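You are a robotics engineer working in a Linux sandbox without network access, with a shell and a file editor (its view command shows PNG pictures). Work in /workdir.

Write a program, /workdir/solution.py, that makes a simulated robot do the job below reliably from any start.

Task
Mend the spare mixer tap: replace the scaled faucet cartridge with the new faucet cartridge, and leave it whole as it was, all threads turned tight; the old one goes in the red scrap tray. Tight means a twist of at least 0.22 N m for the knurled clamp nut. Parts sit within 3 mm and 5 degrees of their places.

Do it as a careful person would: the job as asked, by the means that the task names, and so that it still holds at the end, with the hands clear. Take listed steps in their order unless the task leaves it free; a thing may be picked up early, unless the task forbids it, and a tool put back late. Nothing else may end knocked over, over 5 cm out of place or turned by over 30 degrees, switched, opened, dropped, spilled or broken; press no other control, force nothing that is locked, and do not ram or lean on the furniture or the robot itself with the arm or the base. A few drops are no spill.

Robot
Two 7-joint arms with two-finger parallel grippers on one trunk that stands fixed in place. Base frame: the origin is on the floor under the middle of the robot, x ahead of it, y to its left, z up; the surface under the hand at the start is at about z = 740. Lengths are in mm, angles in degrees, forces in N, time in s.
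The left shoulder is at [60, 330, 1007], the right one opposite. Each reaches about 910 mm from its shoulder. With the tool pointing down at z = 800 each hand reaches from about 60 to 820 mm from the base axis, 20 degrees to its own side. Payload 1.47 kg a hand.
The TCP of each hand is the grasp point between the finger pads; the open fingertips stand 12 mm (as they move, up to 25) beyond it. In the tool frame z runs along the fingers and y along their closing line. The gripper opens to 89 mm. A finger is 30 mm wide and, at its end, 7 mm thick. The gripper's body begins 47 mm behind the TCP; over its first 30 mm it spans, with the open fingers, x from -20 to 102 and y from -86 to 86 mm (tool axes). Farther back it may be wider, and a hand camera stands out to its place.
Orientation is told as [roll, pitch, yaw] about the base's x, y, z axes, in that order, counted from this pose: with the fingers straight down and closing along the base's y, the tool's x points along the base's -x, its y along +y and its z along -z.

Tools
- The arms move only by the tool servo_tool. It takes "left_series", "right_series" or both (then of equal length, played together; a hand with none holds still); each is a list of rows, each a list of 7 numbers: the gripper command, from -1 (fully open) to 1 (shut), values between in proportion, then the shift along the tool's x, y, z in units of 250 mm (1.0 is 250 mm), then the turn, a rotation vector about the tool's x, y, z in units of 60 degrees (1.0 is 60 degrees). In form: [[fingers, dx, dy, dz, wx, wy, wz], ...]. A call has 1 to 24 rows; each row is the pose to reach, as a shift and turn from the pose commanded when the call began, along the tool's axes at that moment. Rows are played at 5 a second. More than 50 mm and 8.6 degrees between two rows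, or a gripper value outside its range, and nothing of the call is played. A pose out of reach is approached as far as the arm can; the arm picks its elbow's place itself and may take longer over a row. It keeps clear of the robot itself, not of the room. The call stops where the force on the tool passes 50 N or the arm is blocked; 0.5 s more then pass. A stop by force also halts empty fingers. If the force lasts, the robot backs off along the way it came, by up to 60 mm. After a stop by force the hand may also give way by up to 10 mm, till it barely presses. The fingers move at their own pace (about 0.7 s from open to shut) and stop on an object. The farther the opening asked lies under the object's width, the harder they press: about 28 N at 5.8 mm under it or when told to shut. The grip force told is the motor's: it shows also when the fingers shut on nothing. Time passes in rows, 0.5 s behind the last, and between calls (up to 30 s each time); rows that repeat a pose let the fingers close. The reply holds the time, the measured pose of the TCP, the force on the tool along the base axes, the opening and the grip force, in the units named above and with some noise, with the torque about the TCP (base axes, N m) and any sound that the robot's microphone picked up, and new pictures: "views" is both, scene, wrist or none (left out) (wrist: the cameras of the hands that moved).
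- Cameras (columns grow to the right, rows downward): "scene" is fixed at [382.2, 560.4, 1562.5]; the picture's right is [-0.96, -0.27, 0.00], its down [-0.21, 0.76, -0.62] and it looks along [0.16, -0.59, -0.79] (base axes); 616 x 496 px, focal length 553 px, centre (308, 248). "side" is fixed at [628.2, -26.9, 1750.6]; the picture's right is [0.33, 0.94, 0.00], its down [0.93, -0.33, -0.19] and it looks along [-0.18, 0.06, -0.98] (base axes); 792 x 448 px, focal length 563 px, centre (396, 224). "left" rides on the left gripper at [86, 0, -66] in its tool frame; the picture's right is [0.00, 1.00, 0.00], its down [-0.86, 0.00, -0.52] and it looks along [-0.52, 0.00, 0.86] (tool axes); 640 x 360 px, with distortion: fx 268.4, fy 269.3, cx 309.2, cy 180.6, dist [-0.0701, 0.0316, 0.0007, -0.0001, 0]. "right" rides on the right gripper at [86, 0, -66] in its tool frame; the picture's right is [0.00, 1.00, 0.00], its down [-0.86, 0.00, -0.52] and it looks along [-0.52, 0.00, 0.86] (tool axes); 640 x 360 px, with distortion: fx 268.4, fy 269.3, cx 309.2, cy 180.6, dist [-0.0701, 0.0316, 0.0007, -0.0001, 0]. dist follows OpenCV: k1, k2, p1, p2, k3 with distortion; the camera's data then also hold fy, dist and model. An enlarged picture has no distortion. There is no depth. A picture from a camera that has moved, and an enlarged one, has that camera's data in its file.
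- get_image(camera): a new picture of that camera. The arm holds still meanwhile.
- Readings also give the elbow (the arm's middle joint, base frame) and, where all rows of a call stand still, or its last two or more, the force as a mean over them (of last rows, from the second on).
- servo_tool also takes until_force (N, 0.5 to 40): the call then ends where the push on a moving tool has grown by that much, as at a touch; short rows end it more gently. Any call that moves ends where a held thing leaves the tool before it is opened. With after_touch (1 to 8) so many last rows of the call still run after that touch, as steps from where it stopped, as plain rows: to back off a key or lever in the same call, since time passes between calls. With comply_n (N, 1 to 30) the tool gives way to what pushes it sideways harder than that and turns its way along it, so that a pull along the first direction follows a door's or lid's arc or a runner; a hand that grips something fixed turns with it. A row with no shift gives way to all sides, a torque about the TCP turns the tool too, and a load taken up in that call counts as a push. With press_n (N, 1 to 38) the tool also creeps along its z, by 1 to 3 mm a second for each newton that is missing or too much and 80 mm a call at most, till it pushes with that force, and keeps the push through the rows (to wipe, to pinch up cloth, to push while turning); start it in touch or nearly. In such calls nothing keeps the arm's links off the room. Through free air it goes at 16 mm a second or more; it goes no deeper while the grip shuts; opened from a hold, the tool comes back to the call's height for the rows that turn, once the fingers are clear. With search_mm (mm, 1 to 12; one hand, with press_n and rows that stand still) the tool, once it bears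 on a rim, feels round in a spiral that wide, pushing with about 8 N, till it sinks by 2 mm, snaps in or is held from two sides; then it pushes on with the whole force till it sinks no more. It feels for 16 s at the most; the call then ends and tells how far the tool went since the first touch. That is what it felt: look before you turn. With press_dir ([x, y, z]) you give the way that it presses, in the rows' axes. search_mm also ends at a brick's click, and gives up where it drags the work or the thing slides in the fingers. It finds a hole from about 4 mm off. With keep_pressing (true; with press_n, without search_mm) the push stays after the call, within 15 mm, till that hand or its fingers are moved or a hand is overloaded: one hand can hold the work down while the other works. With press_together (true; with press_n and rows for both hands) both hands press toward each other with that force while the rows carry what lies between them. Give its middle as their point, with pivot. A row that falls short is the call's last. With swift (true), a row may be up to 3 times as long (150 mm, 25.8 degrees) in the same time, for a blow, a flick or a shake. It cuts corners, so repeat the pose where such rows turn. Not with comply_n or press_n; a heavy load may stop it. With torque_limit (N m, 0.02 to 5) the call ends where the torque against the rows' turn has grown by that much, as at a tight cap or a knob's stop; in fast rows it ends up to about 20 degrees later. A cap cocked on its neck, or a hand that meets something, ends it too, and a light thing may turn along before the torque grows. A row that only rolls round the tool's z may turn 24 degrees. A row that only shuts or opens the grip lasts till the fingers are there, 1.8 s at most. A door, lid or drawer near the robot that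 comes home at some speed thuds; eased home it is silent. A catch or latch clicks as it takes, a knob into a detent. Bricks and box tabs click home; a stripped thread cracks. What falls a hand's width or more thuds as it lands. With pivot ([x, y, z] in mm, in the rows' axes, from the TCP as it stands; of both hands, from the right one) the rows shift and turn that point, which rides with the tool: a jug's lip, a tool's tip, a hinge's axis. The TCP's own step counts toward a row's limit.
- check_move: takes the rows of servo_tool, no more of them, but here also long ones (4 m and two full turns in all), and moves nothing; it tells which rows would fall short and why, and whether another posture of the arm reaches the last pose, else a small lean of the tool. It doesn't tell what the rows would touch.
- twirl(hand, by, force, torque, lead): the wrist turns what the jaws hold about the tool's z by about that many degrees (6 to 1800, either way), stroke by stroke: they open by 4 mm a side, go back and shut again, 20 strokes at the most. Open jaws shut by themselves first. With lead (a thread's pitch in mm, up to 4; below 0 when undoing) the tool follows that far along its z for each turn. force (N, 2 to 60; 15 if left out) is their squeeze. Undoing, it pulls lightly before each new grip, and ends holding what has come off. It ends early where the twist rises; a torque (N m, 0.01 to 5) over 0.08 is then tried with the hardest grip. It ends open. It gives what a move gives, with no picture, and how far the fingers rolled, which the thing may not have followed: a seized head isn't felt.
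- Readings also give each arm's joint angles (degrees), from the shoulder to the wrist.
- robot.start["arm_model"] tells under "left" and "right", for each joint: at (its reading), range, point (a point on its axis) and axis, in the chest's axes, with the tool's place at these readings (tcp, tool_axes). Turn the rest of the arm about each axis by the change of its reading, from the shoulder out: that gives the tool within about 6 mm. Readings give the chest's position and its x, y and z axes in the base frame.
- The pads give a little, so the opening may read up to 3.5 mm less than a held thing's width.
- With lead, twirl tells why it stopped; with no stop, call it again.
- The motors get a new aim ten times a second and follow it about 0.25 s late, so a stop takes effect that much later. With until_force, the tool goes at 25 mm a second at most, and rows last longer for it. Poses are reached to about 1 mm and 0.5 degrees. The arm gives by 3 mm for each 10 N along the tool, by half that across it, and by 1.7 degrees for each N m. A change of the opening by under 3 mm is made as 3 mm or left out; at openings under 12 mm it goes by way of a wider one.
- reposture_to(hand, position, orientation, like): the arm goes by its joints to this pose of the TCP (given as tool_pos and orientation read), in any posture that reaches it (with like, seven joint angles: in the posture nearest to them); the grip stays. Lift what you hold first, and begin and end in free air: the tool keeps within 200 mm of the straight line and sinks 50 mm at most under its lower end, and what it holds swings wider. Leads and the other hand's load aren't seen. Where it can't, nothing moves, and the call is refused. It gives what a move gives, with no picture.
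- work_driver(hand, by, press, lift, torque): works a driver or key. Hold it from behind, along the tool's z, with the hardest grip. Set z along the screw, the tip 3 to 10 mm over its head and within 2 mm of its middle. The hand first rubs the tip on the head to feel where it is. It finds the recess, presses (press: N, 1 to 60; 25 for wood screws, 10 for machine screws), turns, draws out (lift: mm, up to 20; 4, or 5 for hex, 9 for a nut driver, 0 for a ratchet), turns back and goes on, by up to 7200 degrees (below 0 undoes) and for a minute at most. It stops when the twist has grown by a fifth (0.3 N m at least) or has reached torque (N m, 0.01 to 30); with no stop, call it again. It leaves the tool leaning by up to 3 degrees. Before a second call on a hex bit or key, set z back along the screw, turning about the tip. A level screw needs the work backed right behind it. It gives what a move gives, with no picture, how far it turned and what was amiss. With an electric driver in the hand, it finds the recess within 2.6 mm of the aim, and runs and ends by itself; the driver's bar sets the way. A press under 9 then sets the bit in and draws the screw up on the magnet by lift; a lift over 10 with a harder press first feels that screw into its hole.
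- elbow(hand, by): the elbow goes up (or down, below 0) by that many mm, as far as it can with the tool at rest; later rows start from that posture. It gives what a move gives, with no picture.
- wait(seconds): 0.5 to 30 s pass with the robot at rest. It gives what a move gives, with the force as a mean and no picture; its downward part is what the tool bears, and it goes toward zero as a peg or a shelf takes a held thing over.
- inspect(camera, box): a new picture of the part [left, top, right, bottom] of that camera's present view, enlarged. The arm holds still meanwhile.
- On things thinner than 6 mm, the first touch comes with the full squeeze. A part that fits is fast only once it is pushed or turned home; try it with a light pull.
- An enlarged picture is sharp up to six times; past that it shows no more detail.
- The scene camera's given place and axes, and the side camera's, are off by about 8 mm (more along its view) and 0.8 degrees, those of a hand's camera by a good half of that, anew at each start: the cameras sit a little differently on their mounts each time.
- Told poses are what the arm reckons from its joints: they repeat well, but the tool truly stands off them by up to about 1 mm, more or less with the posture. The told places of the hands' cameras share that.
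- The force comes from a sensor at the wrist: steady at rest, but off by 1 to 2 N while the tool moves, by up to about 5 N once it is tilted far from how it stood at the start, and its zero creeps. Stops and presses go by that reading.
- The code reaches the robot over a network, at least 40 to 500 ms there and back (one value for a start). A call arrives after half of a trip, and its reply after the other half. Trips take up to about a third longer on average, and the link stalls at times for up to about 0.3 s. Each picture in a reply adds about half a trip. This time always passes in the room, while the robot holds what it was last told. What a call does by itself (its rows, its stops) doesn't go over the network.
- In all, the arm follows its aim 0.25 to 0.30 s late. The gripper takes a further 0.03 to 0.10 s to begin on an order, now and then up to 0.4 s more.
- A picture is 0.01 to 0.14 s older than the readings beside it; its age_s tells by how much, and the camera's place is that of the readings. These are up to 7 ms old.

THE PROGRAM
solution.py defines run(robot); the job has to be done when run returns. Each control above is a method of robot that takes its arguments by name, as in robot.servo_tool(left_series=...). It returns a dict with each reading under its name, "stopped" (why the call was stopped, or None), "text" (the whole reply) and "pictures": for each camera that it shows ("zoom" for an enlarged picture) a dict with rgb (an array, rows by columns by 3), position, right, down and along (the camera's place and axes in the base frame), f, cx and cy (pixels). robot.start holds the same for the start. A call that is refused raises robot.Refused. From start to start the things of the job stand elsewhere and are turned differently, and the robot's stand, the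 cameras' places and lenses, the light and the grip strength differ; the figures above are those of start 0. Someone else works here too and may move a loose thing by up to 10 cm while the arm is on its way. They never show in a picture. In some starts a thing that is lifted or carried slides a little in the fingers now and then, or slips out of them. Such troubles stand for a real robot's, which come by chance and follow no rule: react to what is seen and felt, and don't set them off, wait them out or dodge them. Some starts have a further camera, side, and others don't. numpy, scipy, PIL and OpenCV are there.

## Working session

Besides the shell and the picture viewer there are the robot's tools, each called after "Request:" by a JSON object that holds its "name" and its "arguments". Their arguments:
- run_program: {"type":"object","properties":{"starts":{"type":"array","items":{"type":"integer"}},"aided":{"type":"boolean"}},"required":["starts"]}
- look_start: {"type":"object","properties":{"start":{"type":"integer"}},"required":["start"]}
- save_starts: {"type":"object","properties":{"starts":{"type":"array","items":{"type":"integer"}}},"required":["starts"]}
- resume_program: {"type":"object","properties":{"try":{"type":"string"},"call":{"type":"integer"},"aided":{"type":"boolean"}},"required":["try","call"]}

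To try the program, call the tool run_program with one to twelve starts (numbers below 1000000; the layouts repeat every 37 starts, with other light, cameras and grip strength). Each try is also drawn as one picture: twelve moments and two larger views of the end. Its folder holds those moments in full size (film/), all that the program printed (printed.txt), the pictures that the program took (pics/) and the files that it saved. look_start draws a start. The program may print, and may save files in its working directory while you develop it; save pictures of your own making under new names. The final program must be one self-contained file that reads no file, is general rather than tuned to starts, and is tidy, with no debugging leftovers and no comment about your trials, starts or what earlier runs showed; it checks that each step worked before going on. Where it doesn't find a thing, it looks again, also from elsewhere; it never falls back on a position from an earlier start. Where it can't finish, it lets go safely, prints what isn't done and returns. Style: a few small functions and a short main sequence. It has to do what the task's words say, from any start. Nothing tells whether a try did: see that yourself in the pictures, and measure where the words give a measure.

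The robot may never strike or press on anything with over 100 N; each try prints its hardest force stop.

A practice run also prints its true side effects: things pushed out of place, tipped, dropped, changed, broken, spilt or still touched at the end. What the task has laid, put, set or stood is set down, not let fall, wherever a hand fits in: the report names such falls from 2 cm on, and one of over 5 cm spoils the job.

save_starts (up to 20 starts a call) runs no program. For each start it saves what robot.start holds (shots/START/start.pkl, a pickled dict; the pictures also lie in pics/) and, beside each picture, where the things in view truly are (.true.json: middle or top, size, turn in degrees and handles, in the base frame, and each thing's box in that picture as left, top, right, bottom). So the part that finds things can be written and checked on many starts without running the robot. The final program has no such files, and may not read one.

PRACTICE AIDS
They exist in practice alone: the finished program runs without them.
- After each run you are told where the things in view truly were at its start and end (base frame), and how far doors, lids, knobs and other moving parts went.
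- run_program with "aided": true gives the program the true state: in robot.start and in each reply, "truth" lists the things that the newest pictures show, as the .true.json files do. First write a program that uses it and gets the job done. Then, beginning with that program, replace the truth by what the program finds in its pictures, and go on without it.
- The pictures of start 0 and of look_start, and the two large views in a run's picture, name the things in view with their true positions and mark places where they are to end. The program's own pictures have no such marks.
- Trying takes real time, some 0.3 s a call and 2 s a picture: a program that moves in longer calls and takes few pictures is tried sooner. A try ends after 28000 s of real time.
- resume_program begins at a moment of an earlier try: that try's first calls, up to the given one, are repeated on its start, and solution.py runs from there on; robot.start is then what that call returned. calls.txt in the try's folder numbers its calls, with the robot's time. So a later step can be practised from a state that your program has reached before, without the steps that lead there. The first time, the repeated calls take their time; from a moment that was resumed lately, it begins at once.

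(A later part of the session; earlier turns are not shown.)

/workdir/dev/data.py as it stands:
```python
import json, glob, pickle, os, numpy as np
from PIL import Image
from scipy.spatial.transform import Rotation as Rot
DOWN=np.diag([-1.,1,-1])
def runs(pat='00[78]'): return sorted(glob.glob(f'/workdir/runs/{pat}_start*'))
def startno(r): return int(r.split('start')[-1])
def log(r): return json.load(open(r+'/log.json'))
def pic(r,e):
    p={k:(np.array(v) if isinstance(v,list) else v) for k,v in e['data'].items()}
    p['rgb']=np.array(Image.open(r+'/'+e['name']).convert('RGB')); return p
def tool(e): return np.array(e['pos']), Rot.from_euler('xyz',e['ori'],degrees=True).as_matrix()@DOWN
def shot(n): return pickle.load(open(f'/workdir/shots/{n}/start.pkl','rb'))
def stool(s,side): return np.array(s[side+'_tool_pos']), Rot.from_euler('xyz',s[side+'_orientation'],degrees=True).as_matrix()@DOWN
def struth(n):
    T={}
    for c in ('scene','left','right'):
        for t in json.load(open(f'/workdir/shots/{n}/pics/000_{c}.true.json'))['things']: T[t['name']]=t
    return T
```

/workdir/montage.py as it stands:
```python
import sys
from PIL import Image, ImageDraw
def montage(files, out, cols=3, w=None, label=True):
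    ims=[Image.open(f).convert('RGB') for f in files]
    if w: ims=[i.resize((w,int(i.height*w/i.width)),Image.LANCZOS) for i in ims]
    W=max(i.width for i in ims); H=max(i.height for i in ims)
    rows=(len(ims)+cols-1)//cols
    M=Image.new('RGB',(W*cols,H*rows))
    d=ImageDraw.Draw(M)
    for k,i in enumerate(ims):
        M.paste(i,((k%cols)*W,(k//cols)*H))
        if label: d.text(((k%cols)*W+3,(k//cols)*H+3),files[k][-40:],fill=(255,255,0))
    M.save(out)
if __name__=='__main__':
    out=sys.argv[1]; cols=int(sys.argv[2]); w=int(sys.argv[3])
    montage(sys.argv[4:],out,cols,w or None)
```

```bash
cd /workdir; cat dev/wrap.py; cat dev/spoil.py
```

```text
# ======================================================================= development logging (not in the final file)
import json as _json, inspect as _inspect, traceback as _tb
from PIL import Image as _Image
_SHORT = {'spare faucet lever': 'lever', 'faucet dome': 'dome', 'knurled clamp nut': 'nut', 'scaled faucet cartridge': 'old',
          'new faucet cartridge': 'new', 'spare mixer tap': 'tap', 'scrap': 'tray'}
_TRUE, _PICS, _NOW = {}, [], [0.0]
_F, _LIMIT = [None], 820
def _log(*a):
    print(f'[{_NOW[0]:.1f}]', *a, file=_F[0], flush=True)
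def _r(v, n=1): return ' '.join(f'{x:.{n}f}' for x in np.ravel(v))
def _where():
    names = [f.function for f in _inspect.stack(0)[2:] if not f.function.startswith(('_', '<'))]
    return '/'.join(reversed([n for n in names if n not in ('play', 'persist', 'run', 'call')][:4]))
class _Robot:
    def __init__(s, robot):
        s.robot, s.start, s.Refused, s.n = robot, robot.start, robot.Refused, 0
        s.note(robot.start); s.last = robot.start
    def note(s, r):
        new = ''
        for t in r.get('truth') or []:
            n = _SHORT.get(t['name'])
            if n:
                v = (t.get('centre') or t['top'], t['yaw'], t.get('tilt', 0))
                if n not in _TRUE or np.abs(np.subtract(v[0], _TRUE[n][0])).max() > .4 or abs(v[1] - _TRUE[n][1]) > 1 or abs(v[2] - _TRUE[n][2]) > 1:
                    new += f' {n}:{_r(v[0])} y{v[1]:.0f} t{v[2]:.0f}'; _TRUE[n] = v
        return new
    def __getattr__(s, name):
        def call(**kw):
            where = _where(); s.n += 1
            if _NOW[0] > _LIMIT: raise TimeoutError('development time limit')
            try: r = getattr(s.robot, name)(**kw)
            except s.Refused as e:
                _log(where, name, 'REFUSED', e); raise
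            if name == 'get_image':
                new = s.note(r); k = kw['camera']; p = r['pictures'][k]; f = f'p{len(_PICS):03d}.png'; _Image.fromarray(p['rgb']).save(f); l = s.last
                _log(f'#{s.n}', where, k[0], f, '|', new)
                _PICS.append(dict(name=f, tag=where, side=k, pos=list(l[k + '_tool_pos']), ori=list(l[k + '_orientation']), gap=l[k + '_finger_gap'], truth=dict(_TRUE), time=l['time'],
                                  data={q: (v.tolist() if isinstance(v, np.ndarray) else v) for q, v in p.items() if q != 'rgb'}))
                _json.dump(_PICS, open('log.json', 'w'))
                return r
            if 'time' not in r:
                _log(where, name, r.get('text')); return r
            s.last = r
            _NOW[0] = r['time']; new = s.note(r)
            sides = [k for k in ('left', 'right') if k + '_series' in kw or kw.get('hand') == k or kw.get('camera') == k]
            ex = [l[:130] for l in r['text'].split('\n') if l and not l.startswith(('left_', 'right_', 'chest', 'time')) and 'joints allow' not in l]
            opts = ' '.join(f'{k}={v}' for k, v in kw.items() if not k.endswith('_series') and k not in ('camera', 'hand', 'position', 'orientation', 'like'))
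            for k in sides:
                g = lambda q: r[k + '_' + q]
                _log(f'#{s.n}', where, k[0], len(kw.get(k + '_series', [])), opts, f'P {_r(g("tool_pos"))} O {_r(g("orientation"))} F {_r(g("force"))} M {_r(g("moment"), 2)} gap {g("finger_gap")} gf {g("gripper_force")} J {_r(g("joint angles"), 0)} |', new, *(ex if name != 'get_image' else []))
            return r
        return call
def _trace(f, show):
    def _g(*a, **k):
        out = f(*a, **k); _log('  >', f.__name__, show(a, out)); return out
    _g.__name__ = f.__name__
    return _g
def _pose(p): return 'None' if p is None else f'{_r(p.at)} yaw {p.yaw:.1f} up {_r(p.axes[2], 2)}'
refine_ = refine
Bench.spot = _trace(Bench.spot, lambda a, o: f'{a[2]} {o} p{len(_PICS) - 1} ' + (f'{_pose(a[0].poses[a[2]])} s{max(v.match(pieces_of(a[2], a[0].poses[a[2]])) for v in a[1]):.2f}' if a[2] in a[0].poses else ''))
Bench.verify = _trace(Bench.verify, lambda a, o: f'{a[2]} p{len(_PICS) - 1} {_pose(o)}')
feel_top = _trace(feel_top, lambda a, o: f'{a[1]} {o:.1f} seated {a[0].seated} axis {_pose(a[0].poses["tap"])}')
turned_over = _trace(turned_over, lambda a, o: f'{a[3]} {o} {_pose(a[0].poses[a[3]])}')
find_lug = _trace(find_lug, lambda a, o: _pose(a[0].poses['new']))
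_run, _print = run, print
def print(*a, **k):
    _print(*a, **k)
    if 'file' not in k and _F[0]: _log('PRINT', *a)
def run(robot):
    _F[0] = open('trace.txt', 'w')
    try: _run(_Robot(robot))
    except Exception:
        _log(_tb.format_exc()); _print(_tb.format_exc()[-600:])
    _print('time', _NOW[0])


# ---- development experiment: set parts down the wrong way, then let the program right them
def _spoil(bench, name, rest):
    hand = bench.worker; other = hand.other
    if name == 'lever':
        lay_aside(bench, name, [hand]); keep = PARTS[name]; PARTS[name] = keep._replace(turns=(180,))
        try: fetch(bench, hand, name)
        finally: PARTS[name] = keep
    elif name in bench.on_tap: take_off(bench, name)
    else: fetch(bench, hand, name)
    choices, width = grasps(name, resting(name, (0, 0), MAT, turn(0, *rest)))
    held = next(g for g in choices if not hinders(name, g))
    ahead, side, top = turn(0, 5).T * [[1], [hand.sign], [1]]
    axes = axes_of(top, side) @ axes_of(held.axes[:, 0 if held.upright < -0.8 else 2], UP).T
    pose = Pose(np.array([np.clip(bench.poses['mat'].at[0] - 40, 460, 505), 0, 1060]), axes)
    target = Pose(pose.place(PARTS[name].grip * UP), axes_of(-axes[:, 0] if name == 'lever' else ahead, side))
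    hand.rise(); hand.unfold(pose.at); hand.move(target)
    other.open_for(width); goal = pose.then(held); up = goal.then(level((0, 0), 55, 0))
    other.move(up.moved(-170 * side), 6); other.move(up)
    other.feel(goal.at, 5); other.shut(name); other.grasp = held
    hand.let_go(); hand.back_off(60); bench.fallen.add(name)
    put_down(bench, other, bench.free_spot(other, [other]))
    del bench.poses[name]
def _right(bench, name, attempt):
    lay_aside(bench, name, [bench.worker]); fetch(bench, bench.worker, name); lay_aside(bench, name, [bench.worker])
_PLANS = {(558, -170, 605): [('lever', (183, 0)), ('dome', (180, 0))],
          (658, 30, 602): [('new', (90, 0)), ('lever', (0, 90))],
          (658, -70, 653): [('lever', None), ('dome', (90, 0)), ('nut', (180, 0))],
          (558, -70, 460): [('lever', None), ('dome', None), ('nut', (90, 0)), ('old', (90, 0))],
          (608, -120, 568): [('lever', 'rise .5'), ('dome', 'rise .3'), ('nut', 'rise .5'), ('old', 'rise .5')],
          (658, -70, 576): [('lever', 'across .15'), ('dome', 'across .2'), ('nut', 'across .2'), ('old', 'across .25')],
          (608, -120, 622): [('lever', 'across .3'), ('dome', 'rise 1'), ('nut', 'rise 1'), ('old', 'across .6')],
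          (608, -20, 520): [('lever', 'rise 1'), ('dome', 'across .1'), ('nut', 'across .1'), ('new', 'across .5')],
          (608, -170, 581): [('lever', 'across .6'), ('dome', 'across .35'), ('nut', 'across .35'), ('old', 'rise 1')],
          (608, -170, 537): [('new', 'rise 1'), ('lever', 'across .9'), ('dome', 'across .6'), ('nut', 'across .7'), ('old', 'across .9')],
          (658, 30, 714): [('new', 'rise .4'), ('lever', 'across .45'), ('dome', 'rise .7'), ('nut', 'across .5'), ('old', 'across .12')]}
_DROP, _move = [], Hand.move
def _staged(self, target, within=1.2):
    if _DROP and self.load == _DROP[0]:
        way = target.at - self.pose.at
        if (norm(way[:2]) > 60 if _DROP[1] == 'across' else way[2] > 6 and norm(way[:2]) < 5):
            share = float(_DROP[2]); _DROP.clear()
            _move(self, self.pose.moved(share * way), 3); self.load = None
            self.jaws(self.width + 12); self.jaws(0); print('DROPPED')
            raise Miss('staged')
    return _move(self, target, within)
Hand.move = _staged
def _insist(bench, step, name):
    for attempt in range(6):
        try: return step(bench, name, attempt)
        except Miss as miss: print(f'{step.__name__} {name}: {miss}')
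    raise Stuck('six tries')
_main = _run
def _run(robot):
    T = {t['name']: t for t in robot.start.get('truth') or []}
    plan = getattr(robot.robot, 'plan', None) if 'Sim' in type(robot.robot).__name__ else None
    if 'faucet dome' in T and 'new faucet cartridge' in T:
        key = np.array([*T['faucet dome']['centre'][:2], T['new faucet cartridge']['centre'][0]])
        plan = next((p for k, p in _PLANS.items() if abs(key - k).max() < 3), None)
    if not plan: return _main(robot)
    bench = Bench(robot)
    for step in [(survey, 'mat'), (survey, 'tap'), (survey, 'tray'), (survey, 'new'), (choose_worker, 'tap')]: persist(bench, *step)
    for name, rest in plan:
        print('EXPERIMENT', name, rest)
        try:
            if rest is None: persist(bench, remove, name); continue
            if isinstance(rest, str):
                _DROP[:] = [name, *rest.split()]
                _insist(bench, scrap if name == 'old' else _right if name == 'new' else remove, name)
                if name not in ('old', 'new'): _insist(bench, _right, name) if name in bench.fallen else None
                print('RECOVERED', name); continue
            _spoil(bench, name, rest); print('SPOILT', name)
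            _insist(bench, _right, name); print('RIGHTED', name)
        except (Miss, Stuck, robot.Refused) as e:
            print('EXPERIMENT FAILED', name, e)
            if any(h.load for h in bench.hands): break
            bench.on_tap.discard(name)
    withdraw(bench)
```

```bash
cd /workdir; cat dev/v.py; cat dev/sim.py; cat dev/tr.py; cat dev/all.py; cat dev/simw.py; cat dev/ed.py; nproc
```

```text
"""helpers for runs >= 010"""
import sys; sys.path.insert(0,'/workdir'); sys.path.insert(0,'/workdir/dev')
from u import *
import final, functools
class R:
    def __init__(s,n): s.start=shot(n)
@functools.lru_cache(None)
def hand(n,side): return Hand(R(n),side)
def view(r,e,load=None):
    h=hand(startno(r),e['side']); h.pose=hpose(tool(e)); h.gap=e['gap']; h.load=None
    v=h.view({'pictures':{e['side']:pic(r,e)}}); return v
def poses(r,e):
    T=e['truth']; st=struth(startno(r)); d=np.array(st['faucet dome']['centre'][:2])
    P={'mat':level(d-[60,0],MAT,0),'tap':level(d,MAT,180),'tray':level(d+[10,290],MAT,0)}
    for k in PARTS:
        if k in T and T[k][0][2]<800: P[k]=true_pose(k,T[k])
    return P
def bench(r,e):
    b=Bench.__new__(Bench); b.poses=poses(r,e); b.fallen=set(PARTS); b.on_tap=set(); return b
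def warm(v): return cv2.applyColorMap(np.clip((v.warmth+.6)/2.4*255,0,255).astype(np.uint8),cv2.COLORMAP_TURBO)[...,::-1]
"""Crude kinematic world with drawn pictures, to catch logic errors before a slow run."""
import sys, time; sys.path.insert(0,'/workdir'); sys.path.insert(0,'/workdir/dev')
from u import *
import final
COL=dict(mat=(110,130,150),wood=(190,135,105),any=(140,135,128),red=(190,40,40),wall=(120,118,112),metal=(160,155,148),hole=(100,118,138),brass=(200,150,40),khaki=(150,130,95),blue=(50,80,160),white=(190,190,195),stack=(140,135,128),dark=(20,20,20))
class Sim:
    show=False
    class Refused(Exception): pass
    def __init__(s,n,troubles=()):
        st=shot(n); T=struth(n); d=np.array(T['faucet dome']['centre'][:2]); c=T['new faucet cartridge']
        s.P={'mat':level(d-[60,0],MAT,0),'tap':level(d,MAT,180),'tray':level(d+[10,290],MAT,0),'new':level(c['centre'],MAT,c['yaw']+90)}
        for k in('old','nut','dome','lever'): s.P[k]=s.seat(k)
        s.H={k:hpose(stool(st,k)) for k in('left','right')}; s.gap={'left':89,'right':89}; s.held={'left':None,'right':None}
        s.pic=st['pictures']; s.t=0; s.turned=1100; s.j2={'left':-20,'right':-20}; s.text=''; s.calls=0; s.pics=0; s.troubles=list(troubles); s.fz=0; s.mz=0
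        s.start=s.reply(); s.start['pictures']={k:s.render(k) for k in s.H}
    def seat(s,k): return s.P['tap'].then(level((0,0),PARTS[k].seat,180*(k in('old','new'))))
    def reply(s,stopped=None):
        r=dict(time=s.t,stopped=stopped,text=s.text); s.text=''
        for k,h in s.H.items():
            y,p,ro=Rotation.from_matrix(h.axes).as_euler('ZYX',degrees=True)
            r.update({k+'_tool_pos':list(h.at.round(1)),k+'_orientation':[-ro,-p,wrap(y-180)],k+'_force':[0,0,s.fz],k+'_moment':[0,0,s.mz],k+'_finger_gap':s.gap[k],k+'_gripper_force':0,k+'_joint angles':[0,s.j2[k],0,0,0,0,0]})
        return r
    def render(s,k):
        p=dict(s.pic[k]); h=s.H[k]; A=h.axes@FL
        p.update(position=h.place([86,0,66]),right=A@[0,1,0],down=A@[-.857,0,-.515],along=A@[-.515,0,.857],dist=[0]*5,rgb=np.full((360,640,3),(200,190,180),np.uint8))
        v=View(p); im=p['rgb']; things=[]
        for n,q in s.P.items():
            pcs=pieces_of(n,q)
            if n=='tap': pcs=pcs[:4]
            if n=='new':
                pcs=pcs+[('white',q.place(LUG))] if q.axes[:,0]@(v.origin-q.at)>20 else pcs
            if n=='lever' and q.upright>.8: pcs=pcs+[('blue',q.place(rings((2,26))))]
            things.append((-1e4 if n=='mat' else -5e3 if n in('tray','tap') else q.at[2],pcs))
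        g=s.gap[k]/2; tip=-fingertip(s.gap[k])
        things.append((1e4,[('dark',h.place(np.vstack([box((-15,15),(a*g,a*(g+7)),(tip,tip+14)),box((-15,15),(a*g,a*(g+20)),[25])]))) for a in(1,-1)]))
        for _,pcs in sorted(things,key=lambda t:t[0]):
            for c,q in pcs:
                if c=='mat':
                    for x in range(-160,160,40):
                        for y in range(-390,390,60):
                            w=s.P['mat'].place(box((x,x+40),(y,y+60),[0]))
                            if ((w-v.origin)@p['along']).min()>10: im[v.mask(w)]=COL[c]
                elif ((q-v.origin)@p['along']).min()>10: im[v.mask(q)]=COL[c]
        return p
    def get_image(s,camera):
        s.t+=.7; s.pics+=1; return dict(text='taken',stopped=None,pictures={camera:s.render(camera)})
    def reposture_to(s,hand,position,orientation,like=None):
        s.H[hand]=Pose(np.array(position),turn(orientation[2]+180,-orientation[1],-orientation[0])); s.j2[hand]=20; s.t+=3; s.show and print('  swing',hand,np.round(position),np.round(orientation),__import__('ik').ik(hand,s.H[hand],np.array(like),(.03,)*7)[:2]); s.carry(hand); return s.reply()
    def carry(s,k):
        if s.held[k]: n,g=s.held[k]; s.P[n]=s.H[k].then(g)
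    def ontap(s,n): return apart(s.P[n].at,s.P['tap'].at)<8 and s.P[n].at[2]<990
    def depth(s,k):
        h=s.H[k]
        if s.held[k]:
            n=s.held[k][0]; p=s.P[n]
            if s.ontap(n):
                z=s.seat(n).at[2]+((1100-s.turned)/240 if n=='nut' else 0)
                if n in('new','lever') and abs(wrap(p.yaw-s.seat(n).yaw))>6: z+=14
                return z-p.at[2]
            return MAT+4*(apart(p.at,s.P['tray'].at)<50)-p.place(points_of(n))[:,2].min()
        tops=[s.P[n].at[2]+PARTS[n].height for n in PARTS if s.ontap(n) and apart(h.at,s.P[n].at)<10 and (s.gap[k]<PARTS[n].width-3)]
        tops+=[s.P[n].at[2]+PARTS[n].height for n in('nut','dome') if s.gap[k]<5 and s.P[n].upright>.8 and apart(h.at,s.P[n].at)<10]
        return max(tops+[MAT])-(h.at[2]-fingertip(s.gap[k]))
    def servo_tool(s,left_series=None,right_series=None,**kw):
        s.calls+=1; stopped=None; s.fz=0
        for k,rows in(('left',left_series),('right',right_series)):
            if rows is None: continue
            assert 1<=len(rows)<=24,len(rows); json.dumps([rows,kw])
            a=np.array([[0]*7]+rows); d=np.diff(a,axis=0); assert np.abs(a[:,0]).max()<=1
            assert np.linalg.norm(d[:,1:4],axis=1).max()*250<=50,d
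            assert np.linalg.norm(d[:,4:],axis=1).max()*60<=(24 if np.abs(d[:,4:6]).max()==0 else 8.6),np.linalg.norm(d[:,4:],axis=1)*60
            want=(1-rows[-1][0])*44.5; h0=s.H[k]
            if s.held[k] and want>5: s.held[k]=None
            if not s.held[k]:
                old=s.gap[k]; s.gap[k]=want
                def W(n):
                    g=h0.seen_from(s.P[n])
                    if g.upright>.8: return PARTS[n].width if norm(g.at-PARTS[n].grip*UP)<9 else -1
                    if norm((s.P[n].place(HOLDS[n])-h0.at)@h0.axes[:,:2])<6 and norm(s.P[n].place(HOLDS[n])-h0.at)<30: return {'lever':19 if g.upright<-.8 else 7,'old':35,'new':35}.get(n,PARTS[n].width)
                    return -1
                near=[n for n in PARTS if old>W(n)>want]
                if near:
                    n=near[0]; g=s.P[n].seen_from(h0); s.gap[k]=W(n)
                    if s.ontap(n): h0=s.H[k]=h0.moved(h0.axes[:,1]*g.at[1])
                    s.held[k]=n,g._replace(at=g.at*[1,s.P[n].upright<.8 or h0.upright<.8,1]); s.carry(k)
            done=0
            for row in rows:
                s.t+=.2; prev=s.H[k]; row=np.array(row)
                s.H[k]=h0.then(Pose(row[1:4]*[250,-250,-250],Rotation.from_rotvec(row[4:]*[60,-60,-60],degrees=True).as_matrix())); s.carry(k)
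                sh=np.array([60,330*(1 if k=='left' else -1)]); w=s.H[k].place(247*UP)
                if np.hypot(apart(w,sh)-76,w[2]-1007)>650: print('OUT OF REACH',k,s.H[k].at)
                if s.H[k].upright>.5 and abs(wrap(s.H[k].yaw-np.degrees(np.arctan2(*(s.H[k].at[:2]-sh)[::-1]))))>173: print('WRIST',k,s.H[k].at,s.H[k].yaw)
                if s.held[k] and s.held[k][0]=='nut' and s.ontap('nut') and s.P['nut'].at[2]<862:
                    s.turned=max(0,s.turned-wrap(s.H[k].yaw-prev.yaw)); s.mz=max(0,s.turned-1080)*.03
                    if s.turned>0:
                        dz=s.seat('nut').at[2]+(1100-s.turned)/240-s.P['nut'].at[2]; s.fz=dz*3; s.H[k]=s.H[k].moved(dz*UP); s.carry(k)
                    if s.mz>kw.get('torque_limit',9): stopped='torque grew'; break
                dp=s.depth(k)
                if dp>0:
                    s.H[k]=s.H[k].moved(dp*UP); s.carry(k)
                    if 'until_force' in kw and s.H[k].at[2]<h0.at[2]: stopped='force changed'; break
                    if dp>2: print('HIT',k,s.H[k].at,dp)
                for tr in s.troubles:
                    if tr[0]=='slip' and s.held[k] and s.held[k][0]==tr[1] and s.t>tr[2] and s.H[k].at[2]>860 and not s.ontap(tr[1]):
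                        s.P[tr[1]]=resting(tr[1],s.H[k].at[:2]+[10,25],MAT,turn(tr[4] if len(tr)>4 else 140,*RESTS[tr[1]][tr[3]])); s.held[k]=None; s.gap[k]=0; s.troubles.remove(tr); stopped='the held thing left the tool'; print('SLIP',tr)
                    elif tr[0]=='move' and s.t>tr[2] and apart(s.H[k].at,s.P[tr[1]].at)<20 and s.H[k].at[2]<tr[3] and not s.held[k]:
                        s.P[tr[1]]=s.P[tr[1]].moved(np.array(tr[4],float)); s.troubles.remove(tr); print('MOVE',tr)
                if stopped: break
            if 'search_mm' in kw: stopped='held from two sides'
            if kw.get('press_n',0)>20: s.text='heard: snap'
            s.t+=.8
        return s.reply(stopped)
def main(n,troubles=()):
    r=Sim(n,troubles); t=time.time(); P=final.persist
    def persist(bench,step,name):
        P(bench,step,name)
        if VERBOSE: print(f'{r.t:.0f}s cpu {time.time()-t:.0f}',step.__name__,name,(r.P[name].at-r.P['tap'].at).round(0),bench.eye.side)
    final.persist=persist; final.run(r); final.persist=P
    print(n,'t',round(r.t),'cpu',round(time.time()-t),'calls',r.calls,'pics',r.pics,'turned',round(r.turned),[(k,(r.P[k].at-r.seat(k).at).round(1).tolist(),round(wrap(r.P[k].yaw-r.seat(k).yaw))) for k in('new','lever')],'old',(r.P['old'].at-r.P['tray'].at).round())
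VERBOSE=True
if __name__=='__main__':
    Sim.show=len(sys.argv)>3; main(int(sys.argv[1]),eval(sys.argv[2]) if len(sys.argv)>2 else ())
import sys,re
run=sys.argv[1]; t0=float(sys.argv[2]) if len(sys.argv)>2 else 0; t1=float(sys.argv[3]) if len(sys.argv)>3 else 1e9; pat=sys.argv[4] if len(sys.argv)>4 else ''
for l in open(f'/workdir/runs/{run}/trace.txt'):
    m=re.match(r'\[([\d.]+)\]',l)
    if m and t0<=float(m[1])<=t1 and re.search(pat,l):
        if re.search(r'/view . p\d+.png \| *$',l): continue
        l=re.sub(r' J( -?\d+){7}','',l); l=re.sub(r' gf [\d.]+','',l); l=re.sub(r'O (\S+) (\S+) (\S+)',lambda m:'Y '+m[3] if abs(float(m[1]))<.7 and abs(float(m[2]))<.7 else m[0],l)
        l=re.sub(r'M \S+ \S+ (\S+)',lambda m:'Mz '+m[1] if abs(float(m[1]))>.07 else '',l); l=re.sub(r'(#\d+) (?:\w+/)*(\w+/\w+)',r'\1 \2',l)
        l=re.sub(r'F (\S+) (\S+) (\S+) ',lambda m:m[0] if max(abs(float(v)) for v in m.groups())>2 else '',l)
        l=re.sub(r'seated \{.*\}','',l); l=l.replace(' up 0.00 0.00 1.00','').replace('.0 ',' ').replace('until_force','uf')
        l=re.sub(r'stopped in row (\d+) \(\w+ hand\): (the )?',r'STOP\1 ',l); l=re.sub(r'force on the tool changed.*','force',l); l=re.sub(r'; the commanded.*','',l)
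        print(l.rstrip()[:230])
import sim; sim.VERBOSE=False
for n in range(20): sim.main(n)
import sys,os
from sim import *
import importlib.util
sp=importlib.util.spec_from_file_location('m','/workdir/solution.py'); m=importlib.util.module_from_spec(sp); sp.loader.exec_module(m)
os.makedirs('/tmp/mock',exist_ok=True); os.chdir('/tmp/mock'); r=Sim(int(sys.argv[1]),eval(sys.argv[2]) if len(sys.argv)>2 else ()); r.start['truth']=list(struth(int(sys.argv[1])).values()); Sim.show=len(sys.argv)>3; m.run(r)
class Ed:
    def __init__(s,f='/workdir/final.py'): s.f=f; s.s=open(f).read()
    def rep(s,a,b):
        assert s.s.count(a)==1,(s.s.count(a),a); s.s=s.s.replace(a,b)
    def between(s,a,b,new):
        i=s.s.index(a); j=s.s.index(b,i); s.s=s.s[:i]+new+s.s[j:]
    def __enter__(s): return s
    def __exit__(s,t,*a):
        if t is None: open(s.f,'w').write(s.s)
2
```

```bash
cd /workdir; for s in 2 4 5 6 8 9 11 12 14 15 19; do echo "== $s"; grep -E "PRINT" runs/012_start$s/trace.txt | cut -c1-120; done
```

```text
== 2
[12.0] PRINT EXPERIMENT lever rise .5
[33.1] PRINT DROPPED
[33.1] PRINT remove lever: staged
[118.3] PRINT remove lever: cannot see the lever
[153.2] PRINT remove lever: the place is not as it looked
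[162.6] PRINT remove lever: the place is not as it looked
[170.5] PRINT remove lever: the place is not as it looked
[179.7] PRINT remove lever: the place is not as it looked
[179.7] PRINT EXPERIMENT FAILED lever six tries
[187.9] PRINT the right hand could not withdraw: the place is not as it looked
== 4
[12.1] PRINT EXPERIMENT lever across .15
[33.3] PRINT DROPPED
[33.3] PRINT remove lever: staged
[128.8] PRINT remove lever: cannot see the lever
[147.5] PRINT remove lever: it is not on the tap
[248.3] PRINT remove lever: cannot see the lever
[265.1] PRINT remove lever: it is not on the tap
[369.7] PRINT remove lever: cannot see the lever
[369.7] PRINT EXPERIMENT FAILED lever six tries
[369.7] PRINT EXPERIMENT dome across .2
[415.6] PRINT DROPPED
[415.6] PRINT remove dome: staged
[488.7] PRINT remove dome: cannot see the dome
[502.2] PRINT remove dome: it is not on the tap
[573.7] PRINT remove dome: cannot see the dome
[587.5] PRINT remove dome: it is not on the tap
[652.5] PRINT remove dome: cannot see the dome
[652.5] PRINT EXPERIMENT FAILED dome six tries
[652.5] PRINT EXPERIMENT nut across .2
[723.1] PRINT DROPPED
[723.1] PRINT remove nut: staged
[777.8] PRINT remove nut: cannot see the nut
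[792.0] PRINT remove nut: it is not on the tap
== 5
[12.0] PRINT EXPERIMENT lever across .3
[29.3] PRINT remove lever: the fingers are empty
[105.5] PRINT _right lever: the fingers are empty
[260.6] PRINT _right lever: the fingers are empty
[284.6] PRINT _right lever: the fingers are empty
[314.6] PRINT _right lever: the fingers are empty
[339.8] PRINT _right lever: the fingers are empty
[389.6] PRINT RECOVERED lever
[389.6] PRINT EXPERIMENT dome rise 1
[422.8] PRINT DROPPED
[422.8] PRINT remove dome: staged
[468.6] PRINT remove dome: cannot see the dome
[549.9] PRINT RECOVERED dome
[549.9] PRINT EXPERIMENT nut rise 1
[618.6] PRINT DROPPED
[618.6] PRINT remove nut: staged
[654.5] PRINT remove nut: cannot see the nut
[760.3] PRINT RECOVERED nut
[760.3] PRINT EXPERIMENT old across .6
[790.5] PRINT DROPPED
[790.5] PRINT scrap old: staged
[803.5] PRINT scrap old: there is no room for the hand
[803.5] PRINT scrap old: there is no room for the hand
[803.5] PRINT scrap old: there is no room for the hand
[803.5] PRINT scrap old: there is no room for the hand
[803.5] PRINT scrap old: there is no room for the hand
[803.5] PRINT EXPERIMENT FAILED old six tries
== 6
[36.4] PRINT EXPERIMENT new rise .4
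[72.6] PRINT DROPPED
[72.6] PRINT _right new: staged
[189.9] PRINT RECOVERED new
[189.9] PRINT EXPERIMENT lever across .45
[222.0] PRINT DROPPED
[222.0] PRINT remove lever: staged
[243.0] PRINT _right lever: there is no room for the hand
[243.0] PRINT _right lever: there is no room for the hand
[243.0] PRINT _right lever: there is no room for the hand
[243.0] PRINT _right lever: there is no room for the hand
[243.0] PRINT _right lever: there is no room for the hand
[243.0] PRINT _right lever: there is no room for the hand
[243.0] PRINT EXPERIMENT FAILED lever six tries
[243.0] PRINT EXPERIMENT dome rise .7
[321.3] PRINT DROPPED
[321.3] PRINT remove dome: staged
[386.8] PRINT remove dome: cannot see the dome
[448.8] PRINT _right dome: it is not where it was
[566.2] PRINT RECOVERED dome
[566.2] PRINT EXPERIMENT nut across .5
[652.2] PRINT DROPPED
[652.2] PRINT remove nut: staged
[700.1] PRINT RECOVERED nut
[700.1] PRINT EXPERIMENT old across .12
[735.7] PRINT DROPPED
[735.7] PRINT scrap old: staged
[739.7] PRINT scrap old: there is no room for the hand
[739.7] PRINT scrap old: there is no room for the hand
[739.7] PRINT scrap old: there is no room for the hand
[739.7] PRINT scrap old: there is no room for the hand
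[739.7] PRINT scrap old: there is no room for the hand
[739.7] PRINT EXPERIMENT FAILED old six tries
== 8
[12.0] PRINT EXPERIMENT lever rise 1
[32.8] PRINT DROPPED
[32.8] PRINT remove lever: staged
[104.8] PRINT remove lever: cannot see the lever
[132.3] PRINT remove lever: the place is not as it looked
[140.1] PRINT remove lever: the place is not as it looked
[146.5] PRINT remove lever: the place is not as it looked
[154.5] PRINT remove lever: the place is not as it looked
[154.5] PRINT EXPERIMENT FAILED lever six tries
[161.0] PRINT the right hand could not withdraw: the place is not as it looked
== 9
[12.7] PRINT EXPERIMENT lever across .6
[50.3] PRINT DROPPED
[50.3] PRINT remove lever: staged
[72.7] PRINT _right lever: there is no room for the hand
[88.1] PRINT _right lever: there is no room for the hand
[93.8] PRINT _right lever: there is no room for the hand
[108.5] PRINT _right lever: there is no room for the hand
[124.2] PRINT _right lever: there is no room for the hand
[139.9] PRINT _right lever: there is no room for the hand
[139.9] PRINT EXPERIMENT FAILED lever six tries
[139.9] PRINT EXPERIMENT dome across .35
[177.2] PRINT DROPPED
[177.2] PRINT remove dome: staged
[181.5] PRINT _right dome: there is no room for the hand
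[181.5] PRINT _right dome: there is no room for the hand
[181.5] PRINT _right dome: there is no room for the hand
[181.5] PRINT _right dome: there is no room for the hand
[181.5] PRINT _right dome: there is no room for the hand
[181.5] PRINT _right dome: there is no room for the hand
[181.5] PRINT EXPERIMENT FAILED dome six tries
[181.5] PRINT EXPERIMENT nut across .35
[266.3] PRINT DROPPED
[266.3] PRINT remove nut: staged
[311.7] PRINT remove nut: cannot see the nut
[327.4] PRINT remove nut: it is not on the tap
[378.7] PRINT remove nut: cannot see the nut
[392.8] PRINT remove nut: it is not on the tap
[439.5] PRINT remove nut: cannot see the nut
[439.5] PRINT EXPERIMENT FAILED nut six tries
[439.5] PRINT EXPERIMENT old rise 1
[469.5] PRINT DROPPED
[469.5] PRINT scrap old: staged
[518.8] PRINT scrap old: cannot see the old
[606.5] PRINT RECOVERED old
== 11
[12.6] PRINT EXPERIMENT new rise 1
[41.6] PRINT DROPPED
[41.6] PRINT _right new: staged
[182.4] PRINT RECOVERED new
[182.4] PRINT EXPERIMENT lever across .9
[224.1] PRINT DROPPED
[224.1] PRINT remove lever: staged
[405.2] PRINT RECOVERED lever
[405.2] PRINT EXPERIMENT dome across .6
[445.9] PRINT DROPPED
[445.9] PRINT remove dome: staged
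[487.2] PRINT RECOVERED dome
[487.2] PRINT EXPERIMENT nut across .7
[567.6] PRINT DROPPED
[567.6] PRINT remove nut: staged
[605.7] PRINT RECOVERED nut
[605.7] PRINT EXPERIMENT old across .9
[638.7] PRINT DROPPED
[638.7] PRINT scrap old: staged
[686.9] PRINT RECOVERED old
== 12
[12.2] PRINT EXPERIMENT lever (183, 0)
[130.4] PRINT EXPERIMENT FAILED lever the fingers are empty
[130.4] PRINT EXPERIMENT dome (180, 0)
[240.2] PRINT SPOILT dome
[428.5] PRINT RIGHTED dome
== 14
[11.7] PRINT EXPERIMENT lever None
[32.9] PRINT remove lever: the fingers are empty
[32.9] PRINT EXPERIMENT dome (90, 0)
[143.5] PRINT SPOILT dome
[205.0] PRINT _right dome: the fingers are empty
[246.3] PRINT _right dome: it is not where it was
[411.9] PRINT RIGHTED dome
[411.9] PRINT EXPERIMENT nut (180, 0)
[572.2] PRINT SPOILT nut
[634.5] PRINT _right nut: the fingers are empty
[696.4] PRINT _right nut: the fingers are empty
== 15
[11.6] PRINT EXPERIMENT lever None
[42.7] PRINT EXPERIMENT dome None
[76.7] PRINT remove dome: the fingers are empty
[78.3] PRINT EXPERIMENT nut (90, 0)
[263.7] PRINT EXPERIMENT FAILED nut cannot see the nut
[263.7] PRINT EXPERIMENT old (90, 0)
[350.0] PRINT EXPERIMENT FAILED old the place is not as it looked
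== 19
[11.5] PRINT EXPERIMENT new (90, 0)
[179.5] PRINT SPOILT new
[325.8] PRINT _right new: the fingers are empty
[362.8] PRINT RIGHTED new
[362.8] PRINT EXPERIMENT lever (0, 90)
[486.9] PRINT SPOILT lever
[682.7] PRINT RIGHTED lever
```

```bash
cd /workdir; cat dev/u.py; python dev/tr.py 012_start9 50 145 'spot|verify|PRINT|\| +\w+:' | head -30; python dev/tr.py 012_start9 175 185 'spot|verify|PRINT|\| +\w+:' | head;  python dev/tr.py 012_start6 220 245 'spot|verify|PRINT|\| +\w+:' | head -8; python dev/tr.py 012_start6 735 745 'spot|verify|PRINT|\| +\w+:' | head -8;  python dev/tr.py 012_start5 790 805 'spot|verify|PRINT|\| +\w+:' | head -8
```

```text
import sys; sys.path.insert(0,'/workdir')
from final import *
from data import *
import time
FL=np.diag([1.,-1,-1])
def hpose(pr): return Pose(pr[0],pr[1]@FL)
H=dict(lever=31,dome=33,nut=16,old=72,new=72)
def true_pose(name,t):
    c,yaw,tilt=t; c=np.array(c,float)
    if name=='tap': return level(c[:2]+35*np.array([-np.sin(np.radians(yaw)),np.cos(np.radians(yaw))]),MAT,yaw-90)
    if name=='tray': return level(c,MAT,yaw)
    if name=='lever':
        A=turn(yaw-90,tilt); return Pose(c-A@[33.7,0,15.5],A)
    A=turn(yaw+90,tilt); return Pose(c-A@[0,0,H[name]/2],A)
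def overlay(v,pieces,size=320,warm=False,draw=True):
    pts=v.project(np.vstack([p for _,p in pieces])); c=(pts.min(0)+pts.max(0))/2; h=np.ptp(pts,axis=0).max()*.62; k=size/2/h
    A=np.array([[k,0,size/2-k*c[0]],[0,k,size/2-k*c[1]]])
    src=cv2.applyColorMap(np.clip((v.warmth+.6)/2.4*255,0,255).astype(np.uint8),cv2.COLORMAP_TURBO)[...,::-1] if warm else (255*(v.rgb/255.)**.6).astype(np.uint8)
    im=cv2.warpAffine(np.ascontiguousarray(src),A,(size,size),flags=cv2.INTER_LINEAR)
    for _,p in pieces*draw:
        cv2.polylines(im,[cv2.convexHull(np.round((v.project(p)*k+A[:,2])*16).astype(np.int32))],True,(255,0,255),1,cv2.LINE_AA,4)
    return im
def sheet(tiles,cols,out='/workdir/tmp/m.png'):
    tiles=tiles+[tiles[0]*0]*(-len(tiles)%cols)
    Image.fromarray(np.vstack([np.hstack(tiles[i:i+cols]) for i in range(0,len(tiles),cols)])).save(out)
OFF={1:(-1.3,.2),10:(-1,.6),11:(-1,-1.1),12:(-.7,-.3),14:(0,.3),18:(2.1,-.2),2:(.4,-.5),4:(1.8,.2),6:(-1.8,.1),7:(1.1,1.1),8:(-.2,-.8),9:(-1,-.7)}
[50.3] PRINT DROPPED
[50.3] PRINT remove lever: staged
[54.2] #21 look/view r p002.png |  nut:608 -170 863 y-90 t0 old:609 -170 868 y-90 t0
[54.2]   > spot lever True p2 553.5 -333.9 754 yaw 177 up -0.34 0.00 0.94 s0.77
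[60.0]   > spot lever True p3 553.1 -333.8 754 yaw 177 up -0.34 0.00 0.94 s0.78
[72.7]   > verify lever p4 552.8 -326.8 754 yaw -177 up -0.34 0.00 0.94
[72.7] PRINT _right lever: there is no room for the hand
[78.6]   > spot lever True p5 553.8 -333.9 754 yaw 177 up -0.34 0.00 0.94 s0.76
[88.1]   > verify lever p6 553.5 -326.9 754 yaw -177 up -0.34 0.00 0.94
[88.1] PRINT _right lever: there is no room for the hand
[93.8]   > spot lever True p7 549 -332.4 774.7 yaw -2 up 0.05 0.00 -1.00 s0.72
[93.8] PRINT _right lever: there is no room for the hand
[93.8]   > spot lever True p8 553.7 -333.6 754 yaw 177 up -0.34 0.00 0.94 s0.77
[108.5]   > verify lever p9 552.2 -329.1 754 yaw -179 up -0.34 0.00 0.94
[108.5] PRINT _right lever: there is no room for the hand
[114.3]   > spot lever True p10 553.2 -333.6 754 yaw 177 up -0.34 0.00 0.94 s0.77
[124.2]   > verify lever p11 553.3 -326.9 754 yaw -177 up -0.34 0.00 0.94
[124.2] PRINT _right lever: there is no room for the hand
[130.1]   > spot lever True p12 553.4 -333.3 754 yaw 178 up -0.34 0.00 0.94 s0.75
[139.9]   > verify lever p13 552.5 -327.2 754 yaw -177.5 up -0.34 0.00 0.94
[139.9] PRINT _right lever: there is no room for the hand
[139.9] PRINT EXPERIMENT FAILED lever six tries
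[139.9] PRINT EXPERIMENT dome across .35
[175.9] #80 travel/jaws r 1  P 562.7 -263.7 970.1 Y -14.1  gap 66.4 |  dome:563 -262 786 y-8 t0 heard: thud
[177.2] PRINT DROPPED
[177.2] PRINT remove dome: staged
[178.6]   > spot dome True p15 572 -268.1 748 yaw 0 s0.61
[181.5]   > spot dome True p16 570.8 -268 748 yaw 0 s0.61
[181.5] PRINT _right dome: there is no room for the hand
[181.5]   > spot dome True p17 570.8 -268.1 748 yaw 0 s0.61
[181.5] PRINT _right dome: there is no room for the hand
[181.5]   > spot dome True p18 571.2 -268.1 748 yaw 0 s0.61
[181.5] PRINT _right dome: there is no room for the hand
[220.2] #104 travel/jaws l 1  P 601.2 -47.1 970.3 Y -0.5  gap 46.7 |  lever:693 -93 764 y-102 t145 heard: thud
[222.0] #105 travel/jaws l 1  P 601.2 -47.2 970 Y -0.5  gap 0 |  lever:694 -88 761 y-101 t167
[222.0] PRINT DROPPED
[222.0] PRINT remove lever: staged
[223.6] #107 look/view l p025.png |  nut:658 30 863 y-90 t0
[223.6]   > spot lever False p25
[229.6]   > spot lever True p26 659.8 -82.3 774.7 yaw 172 up 0.05 -0.00 -1.00 s0.58
[243.0]   > spot lever True p27 659.4 -83.3 774.7 yaw 172 up 0.05 -0.00 -1.00 s0.76
[735.7] PRINT DROPPED
[735.7] PRINT scrap old: staged
[735.7]   > spot old True p66 686 141.1 765.5 yaw 22.5 up -1.00 0.00 0.00 s0.81
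[739.7]   > spot old True p67 684.6 142.6 765.5 yaw 22 up -1.00 0.00 0.00 s0.82
[739.7]   > spot old True p68 684.8 142.3 765.5 yaw 22.5 up -1.00 0.00 0.00 s0.82
[739.7] PRINT scrap old: there is no room for the hand
[739.7]   > spot old True p69 684.9 142.3 765.5 yaw 22.5 up -1.00 0.00 0.00 s0.82
[739.7]   > spot old True p70 684.9 142.3 765.5 yaw 22.5 up -1.00 0.00 0.00 s0.82
[790.5] #417 travel/jaws r 1  P 590.9 -24.7 969.8 Y -8.9  gap 0 |  old:516 43 767 y177 t90
[790.5] PRINT DROPPED
[790.5] PRINT scrap old: staged
[791.7]   > spot old True p76 516.5 8.8 765.5 yaw 86.8 up -1.00 -0.00 0.00 s0.88
[794.5]   > spot old True p77 515 7.7 765.5 yaw 86.8 up -1.00 -0.00 0.00 s0.90
[803.5]   > spot old True p78 510 6 765.5 yaw 87 up -1.00 0.00 0.00 s0.86
[803.5] PRINT scrap old: there is no room for the hand
[803.5]   > spot old True p79 510.1 6 765.5 yaw 87 up -1.00 0.00 0.00 s0.86
```

```bash
cd /workdir; python montage.py tmp/m.png 3 640 runs/012_start9/p003.png runs/012_start9/p004.png runs/012_start9/p016.png runs/012_start6/p027.png runs/012_start6/p068.png runs/012_start5/p078.png; python dev/tr.py 012_start4 30 60 'spot|verify|PRINT|\| +\w+:' | head;  python dev/tr.py 012_start4 415 440 'spot|verify|PRINT|\| +\w+:' | head; python dev/tr.py 012_start9 266 290 'spot|verify|PRINT|\| +\w+:' | head; python dev/tr.py 012_start2 33 50 'spot|verify|PRINT|\| +\w+:' | head -5;  python dev/tr.py 012_start15 190 225 'spot|verify|PRINT|\| +\w+:' | head
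```

```text
[31.1] #17 travel/move r 3  P 643.4 -119.8 969.9 Y -0.4  gap 34.6 |  lever:608 -120 959 y-90 t0
[32.1] #18 travel/jaws r 1  P 643.5 -119.8 969.9 Y -0.4  gap 46.9 |  lever:766 -191 772 y-35 t88 heard: thud
[33.3] #19 travel/jaws r 1  P 643.4 -119.8 969.7 Y -0.4  gap 0 |  lever:771 -197 759 y122 t88
[33.3] PRINT DROPPED
[33.3] PRINT remove lever: staged
[34.5] #21 look/view r p002.png |  nut:658 -70 863 y-90 t0 old:659 -70 868 y-90 t0
[34.5]   > spot lever False p2
[41.6]   > spot lever False p3
[47.2]   > spot lever False p4
[54.8]   > spot lever False p5
[415.6] PRINT DROPPED
[415.6] PRINT remove dome: staged
[416.6]   > spot dome True p47 604.2 -126 795 yaw 120 up -1.00 0.00 0.00 s0.48
[419.6]   > spot dome False p48 604.2 -126 795 yaw 120 up -1.00 0.00 0.00 s-0.06
[422.8]   > spot dome True p49 556 -107.5 795 yaw -32 up -1.00 0.00 0.00 s0.55
[425.8]   > spot dome False p50 556 -107.5 795 yaw -32 up -1.00 0.00 0.00 s-0.28
[429.3]   > spot dome False p51 556 -107.5 795 yaw -32 up -1.00 0.00 0.00 s-0.13
[433.3]   > spot dome False p52 556 -107.5 795 yaw -32 up -1.00 0.00 0.00 s-0.17
[439.5]   > spot dome False p53 556 -107.5 795 yaw -32 up -1.00 0.00 0.00 s-0.23
[266.3] #127 travel/jaws r 1  P 569.7 -262.9 969.7 Y -13.8  gap 0 |  nut:722 -354 768 y-176 t111
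[266.3] PRINT DROPPED
[266.3] PRINT remove nut: staged
[267.7]   > spot nut False p23
[270.1]   > spot nut False p24
[273.3]   > spot nut False p25
[278.2]   > spot nut False p26
[281.2]   > spot nut False p27
[287.3]   > spot nut False p28
[33.1] PRINT DROPPED
[33.1] PRINT remove lever: staged
[34.5]   > spot lever True p2 523.6 -83.1 794.7 yaw -74.3 up 0.05 -0.00 -1.00 s0.56
[41.4]   > spot lever False p3 523.6 -83.1 794.7 yaw -74.3 up 0.05 -0.00 -1.00 s-0.39
[48.4]   > spot lever True p4 561.7 -156 794.7 yaw 40 up 0.05 0.00 -1.00 s0.59
[205.7] #96 travel/stroke l 12  P 462.3 -7.8 1075.6 O -0.8 5.4 -10  gap 47.6 |  nut:464 -7 1059 y-103 t95
[207.7] #97 travel/move l 6  P 447.8 111.1 970 Y 0.7  gap 47.6 |  nut:450 112 953 y-89 t90
[209.4] #98 travel/move l 5  P 447.9 110.7 857.1 Y 0.7  gap 47.1 |  nut:450 111 835 y-89 t91
[213.8] #99 put_down/feel l 22 uf=4 P 449.1 111.1 793.5 Y 0.7  gap 47.1 |  nut:452 112 772 y-89 t91 STOP18 force
[214.8] #100 open_for/jaws l 1  P 449.1 111.1 793.5 Y 0.7  gap 72.9 |  nut:451 112 772 y-89 t90
[216.9]   > spot nut False p6 440.3 111 771.2 yaw 0.6 up -1.00 0.00 0.00 s0.37
[219.3]   > spot nut False p7 440.3 111 771.2 yaw 0.6 up -1.00 0.00 0.00 s0.30
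[224.2]   > spot nut False p8 440.3 111 771.2 yaw 0.6 up -1.00 0.00 0.00 s0.33
```

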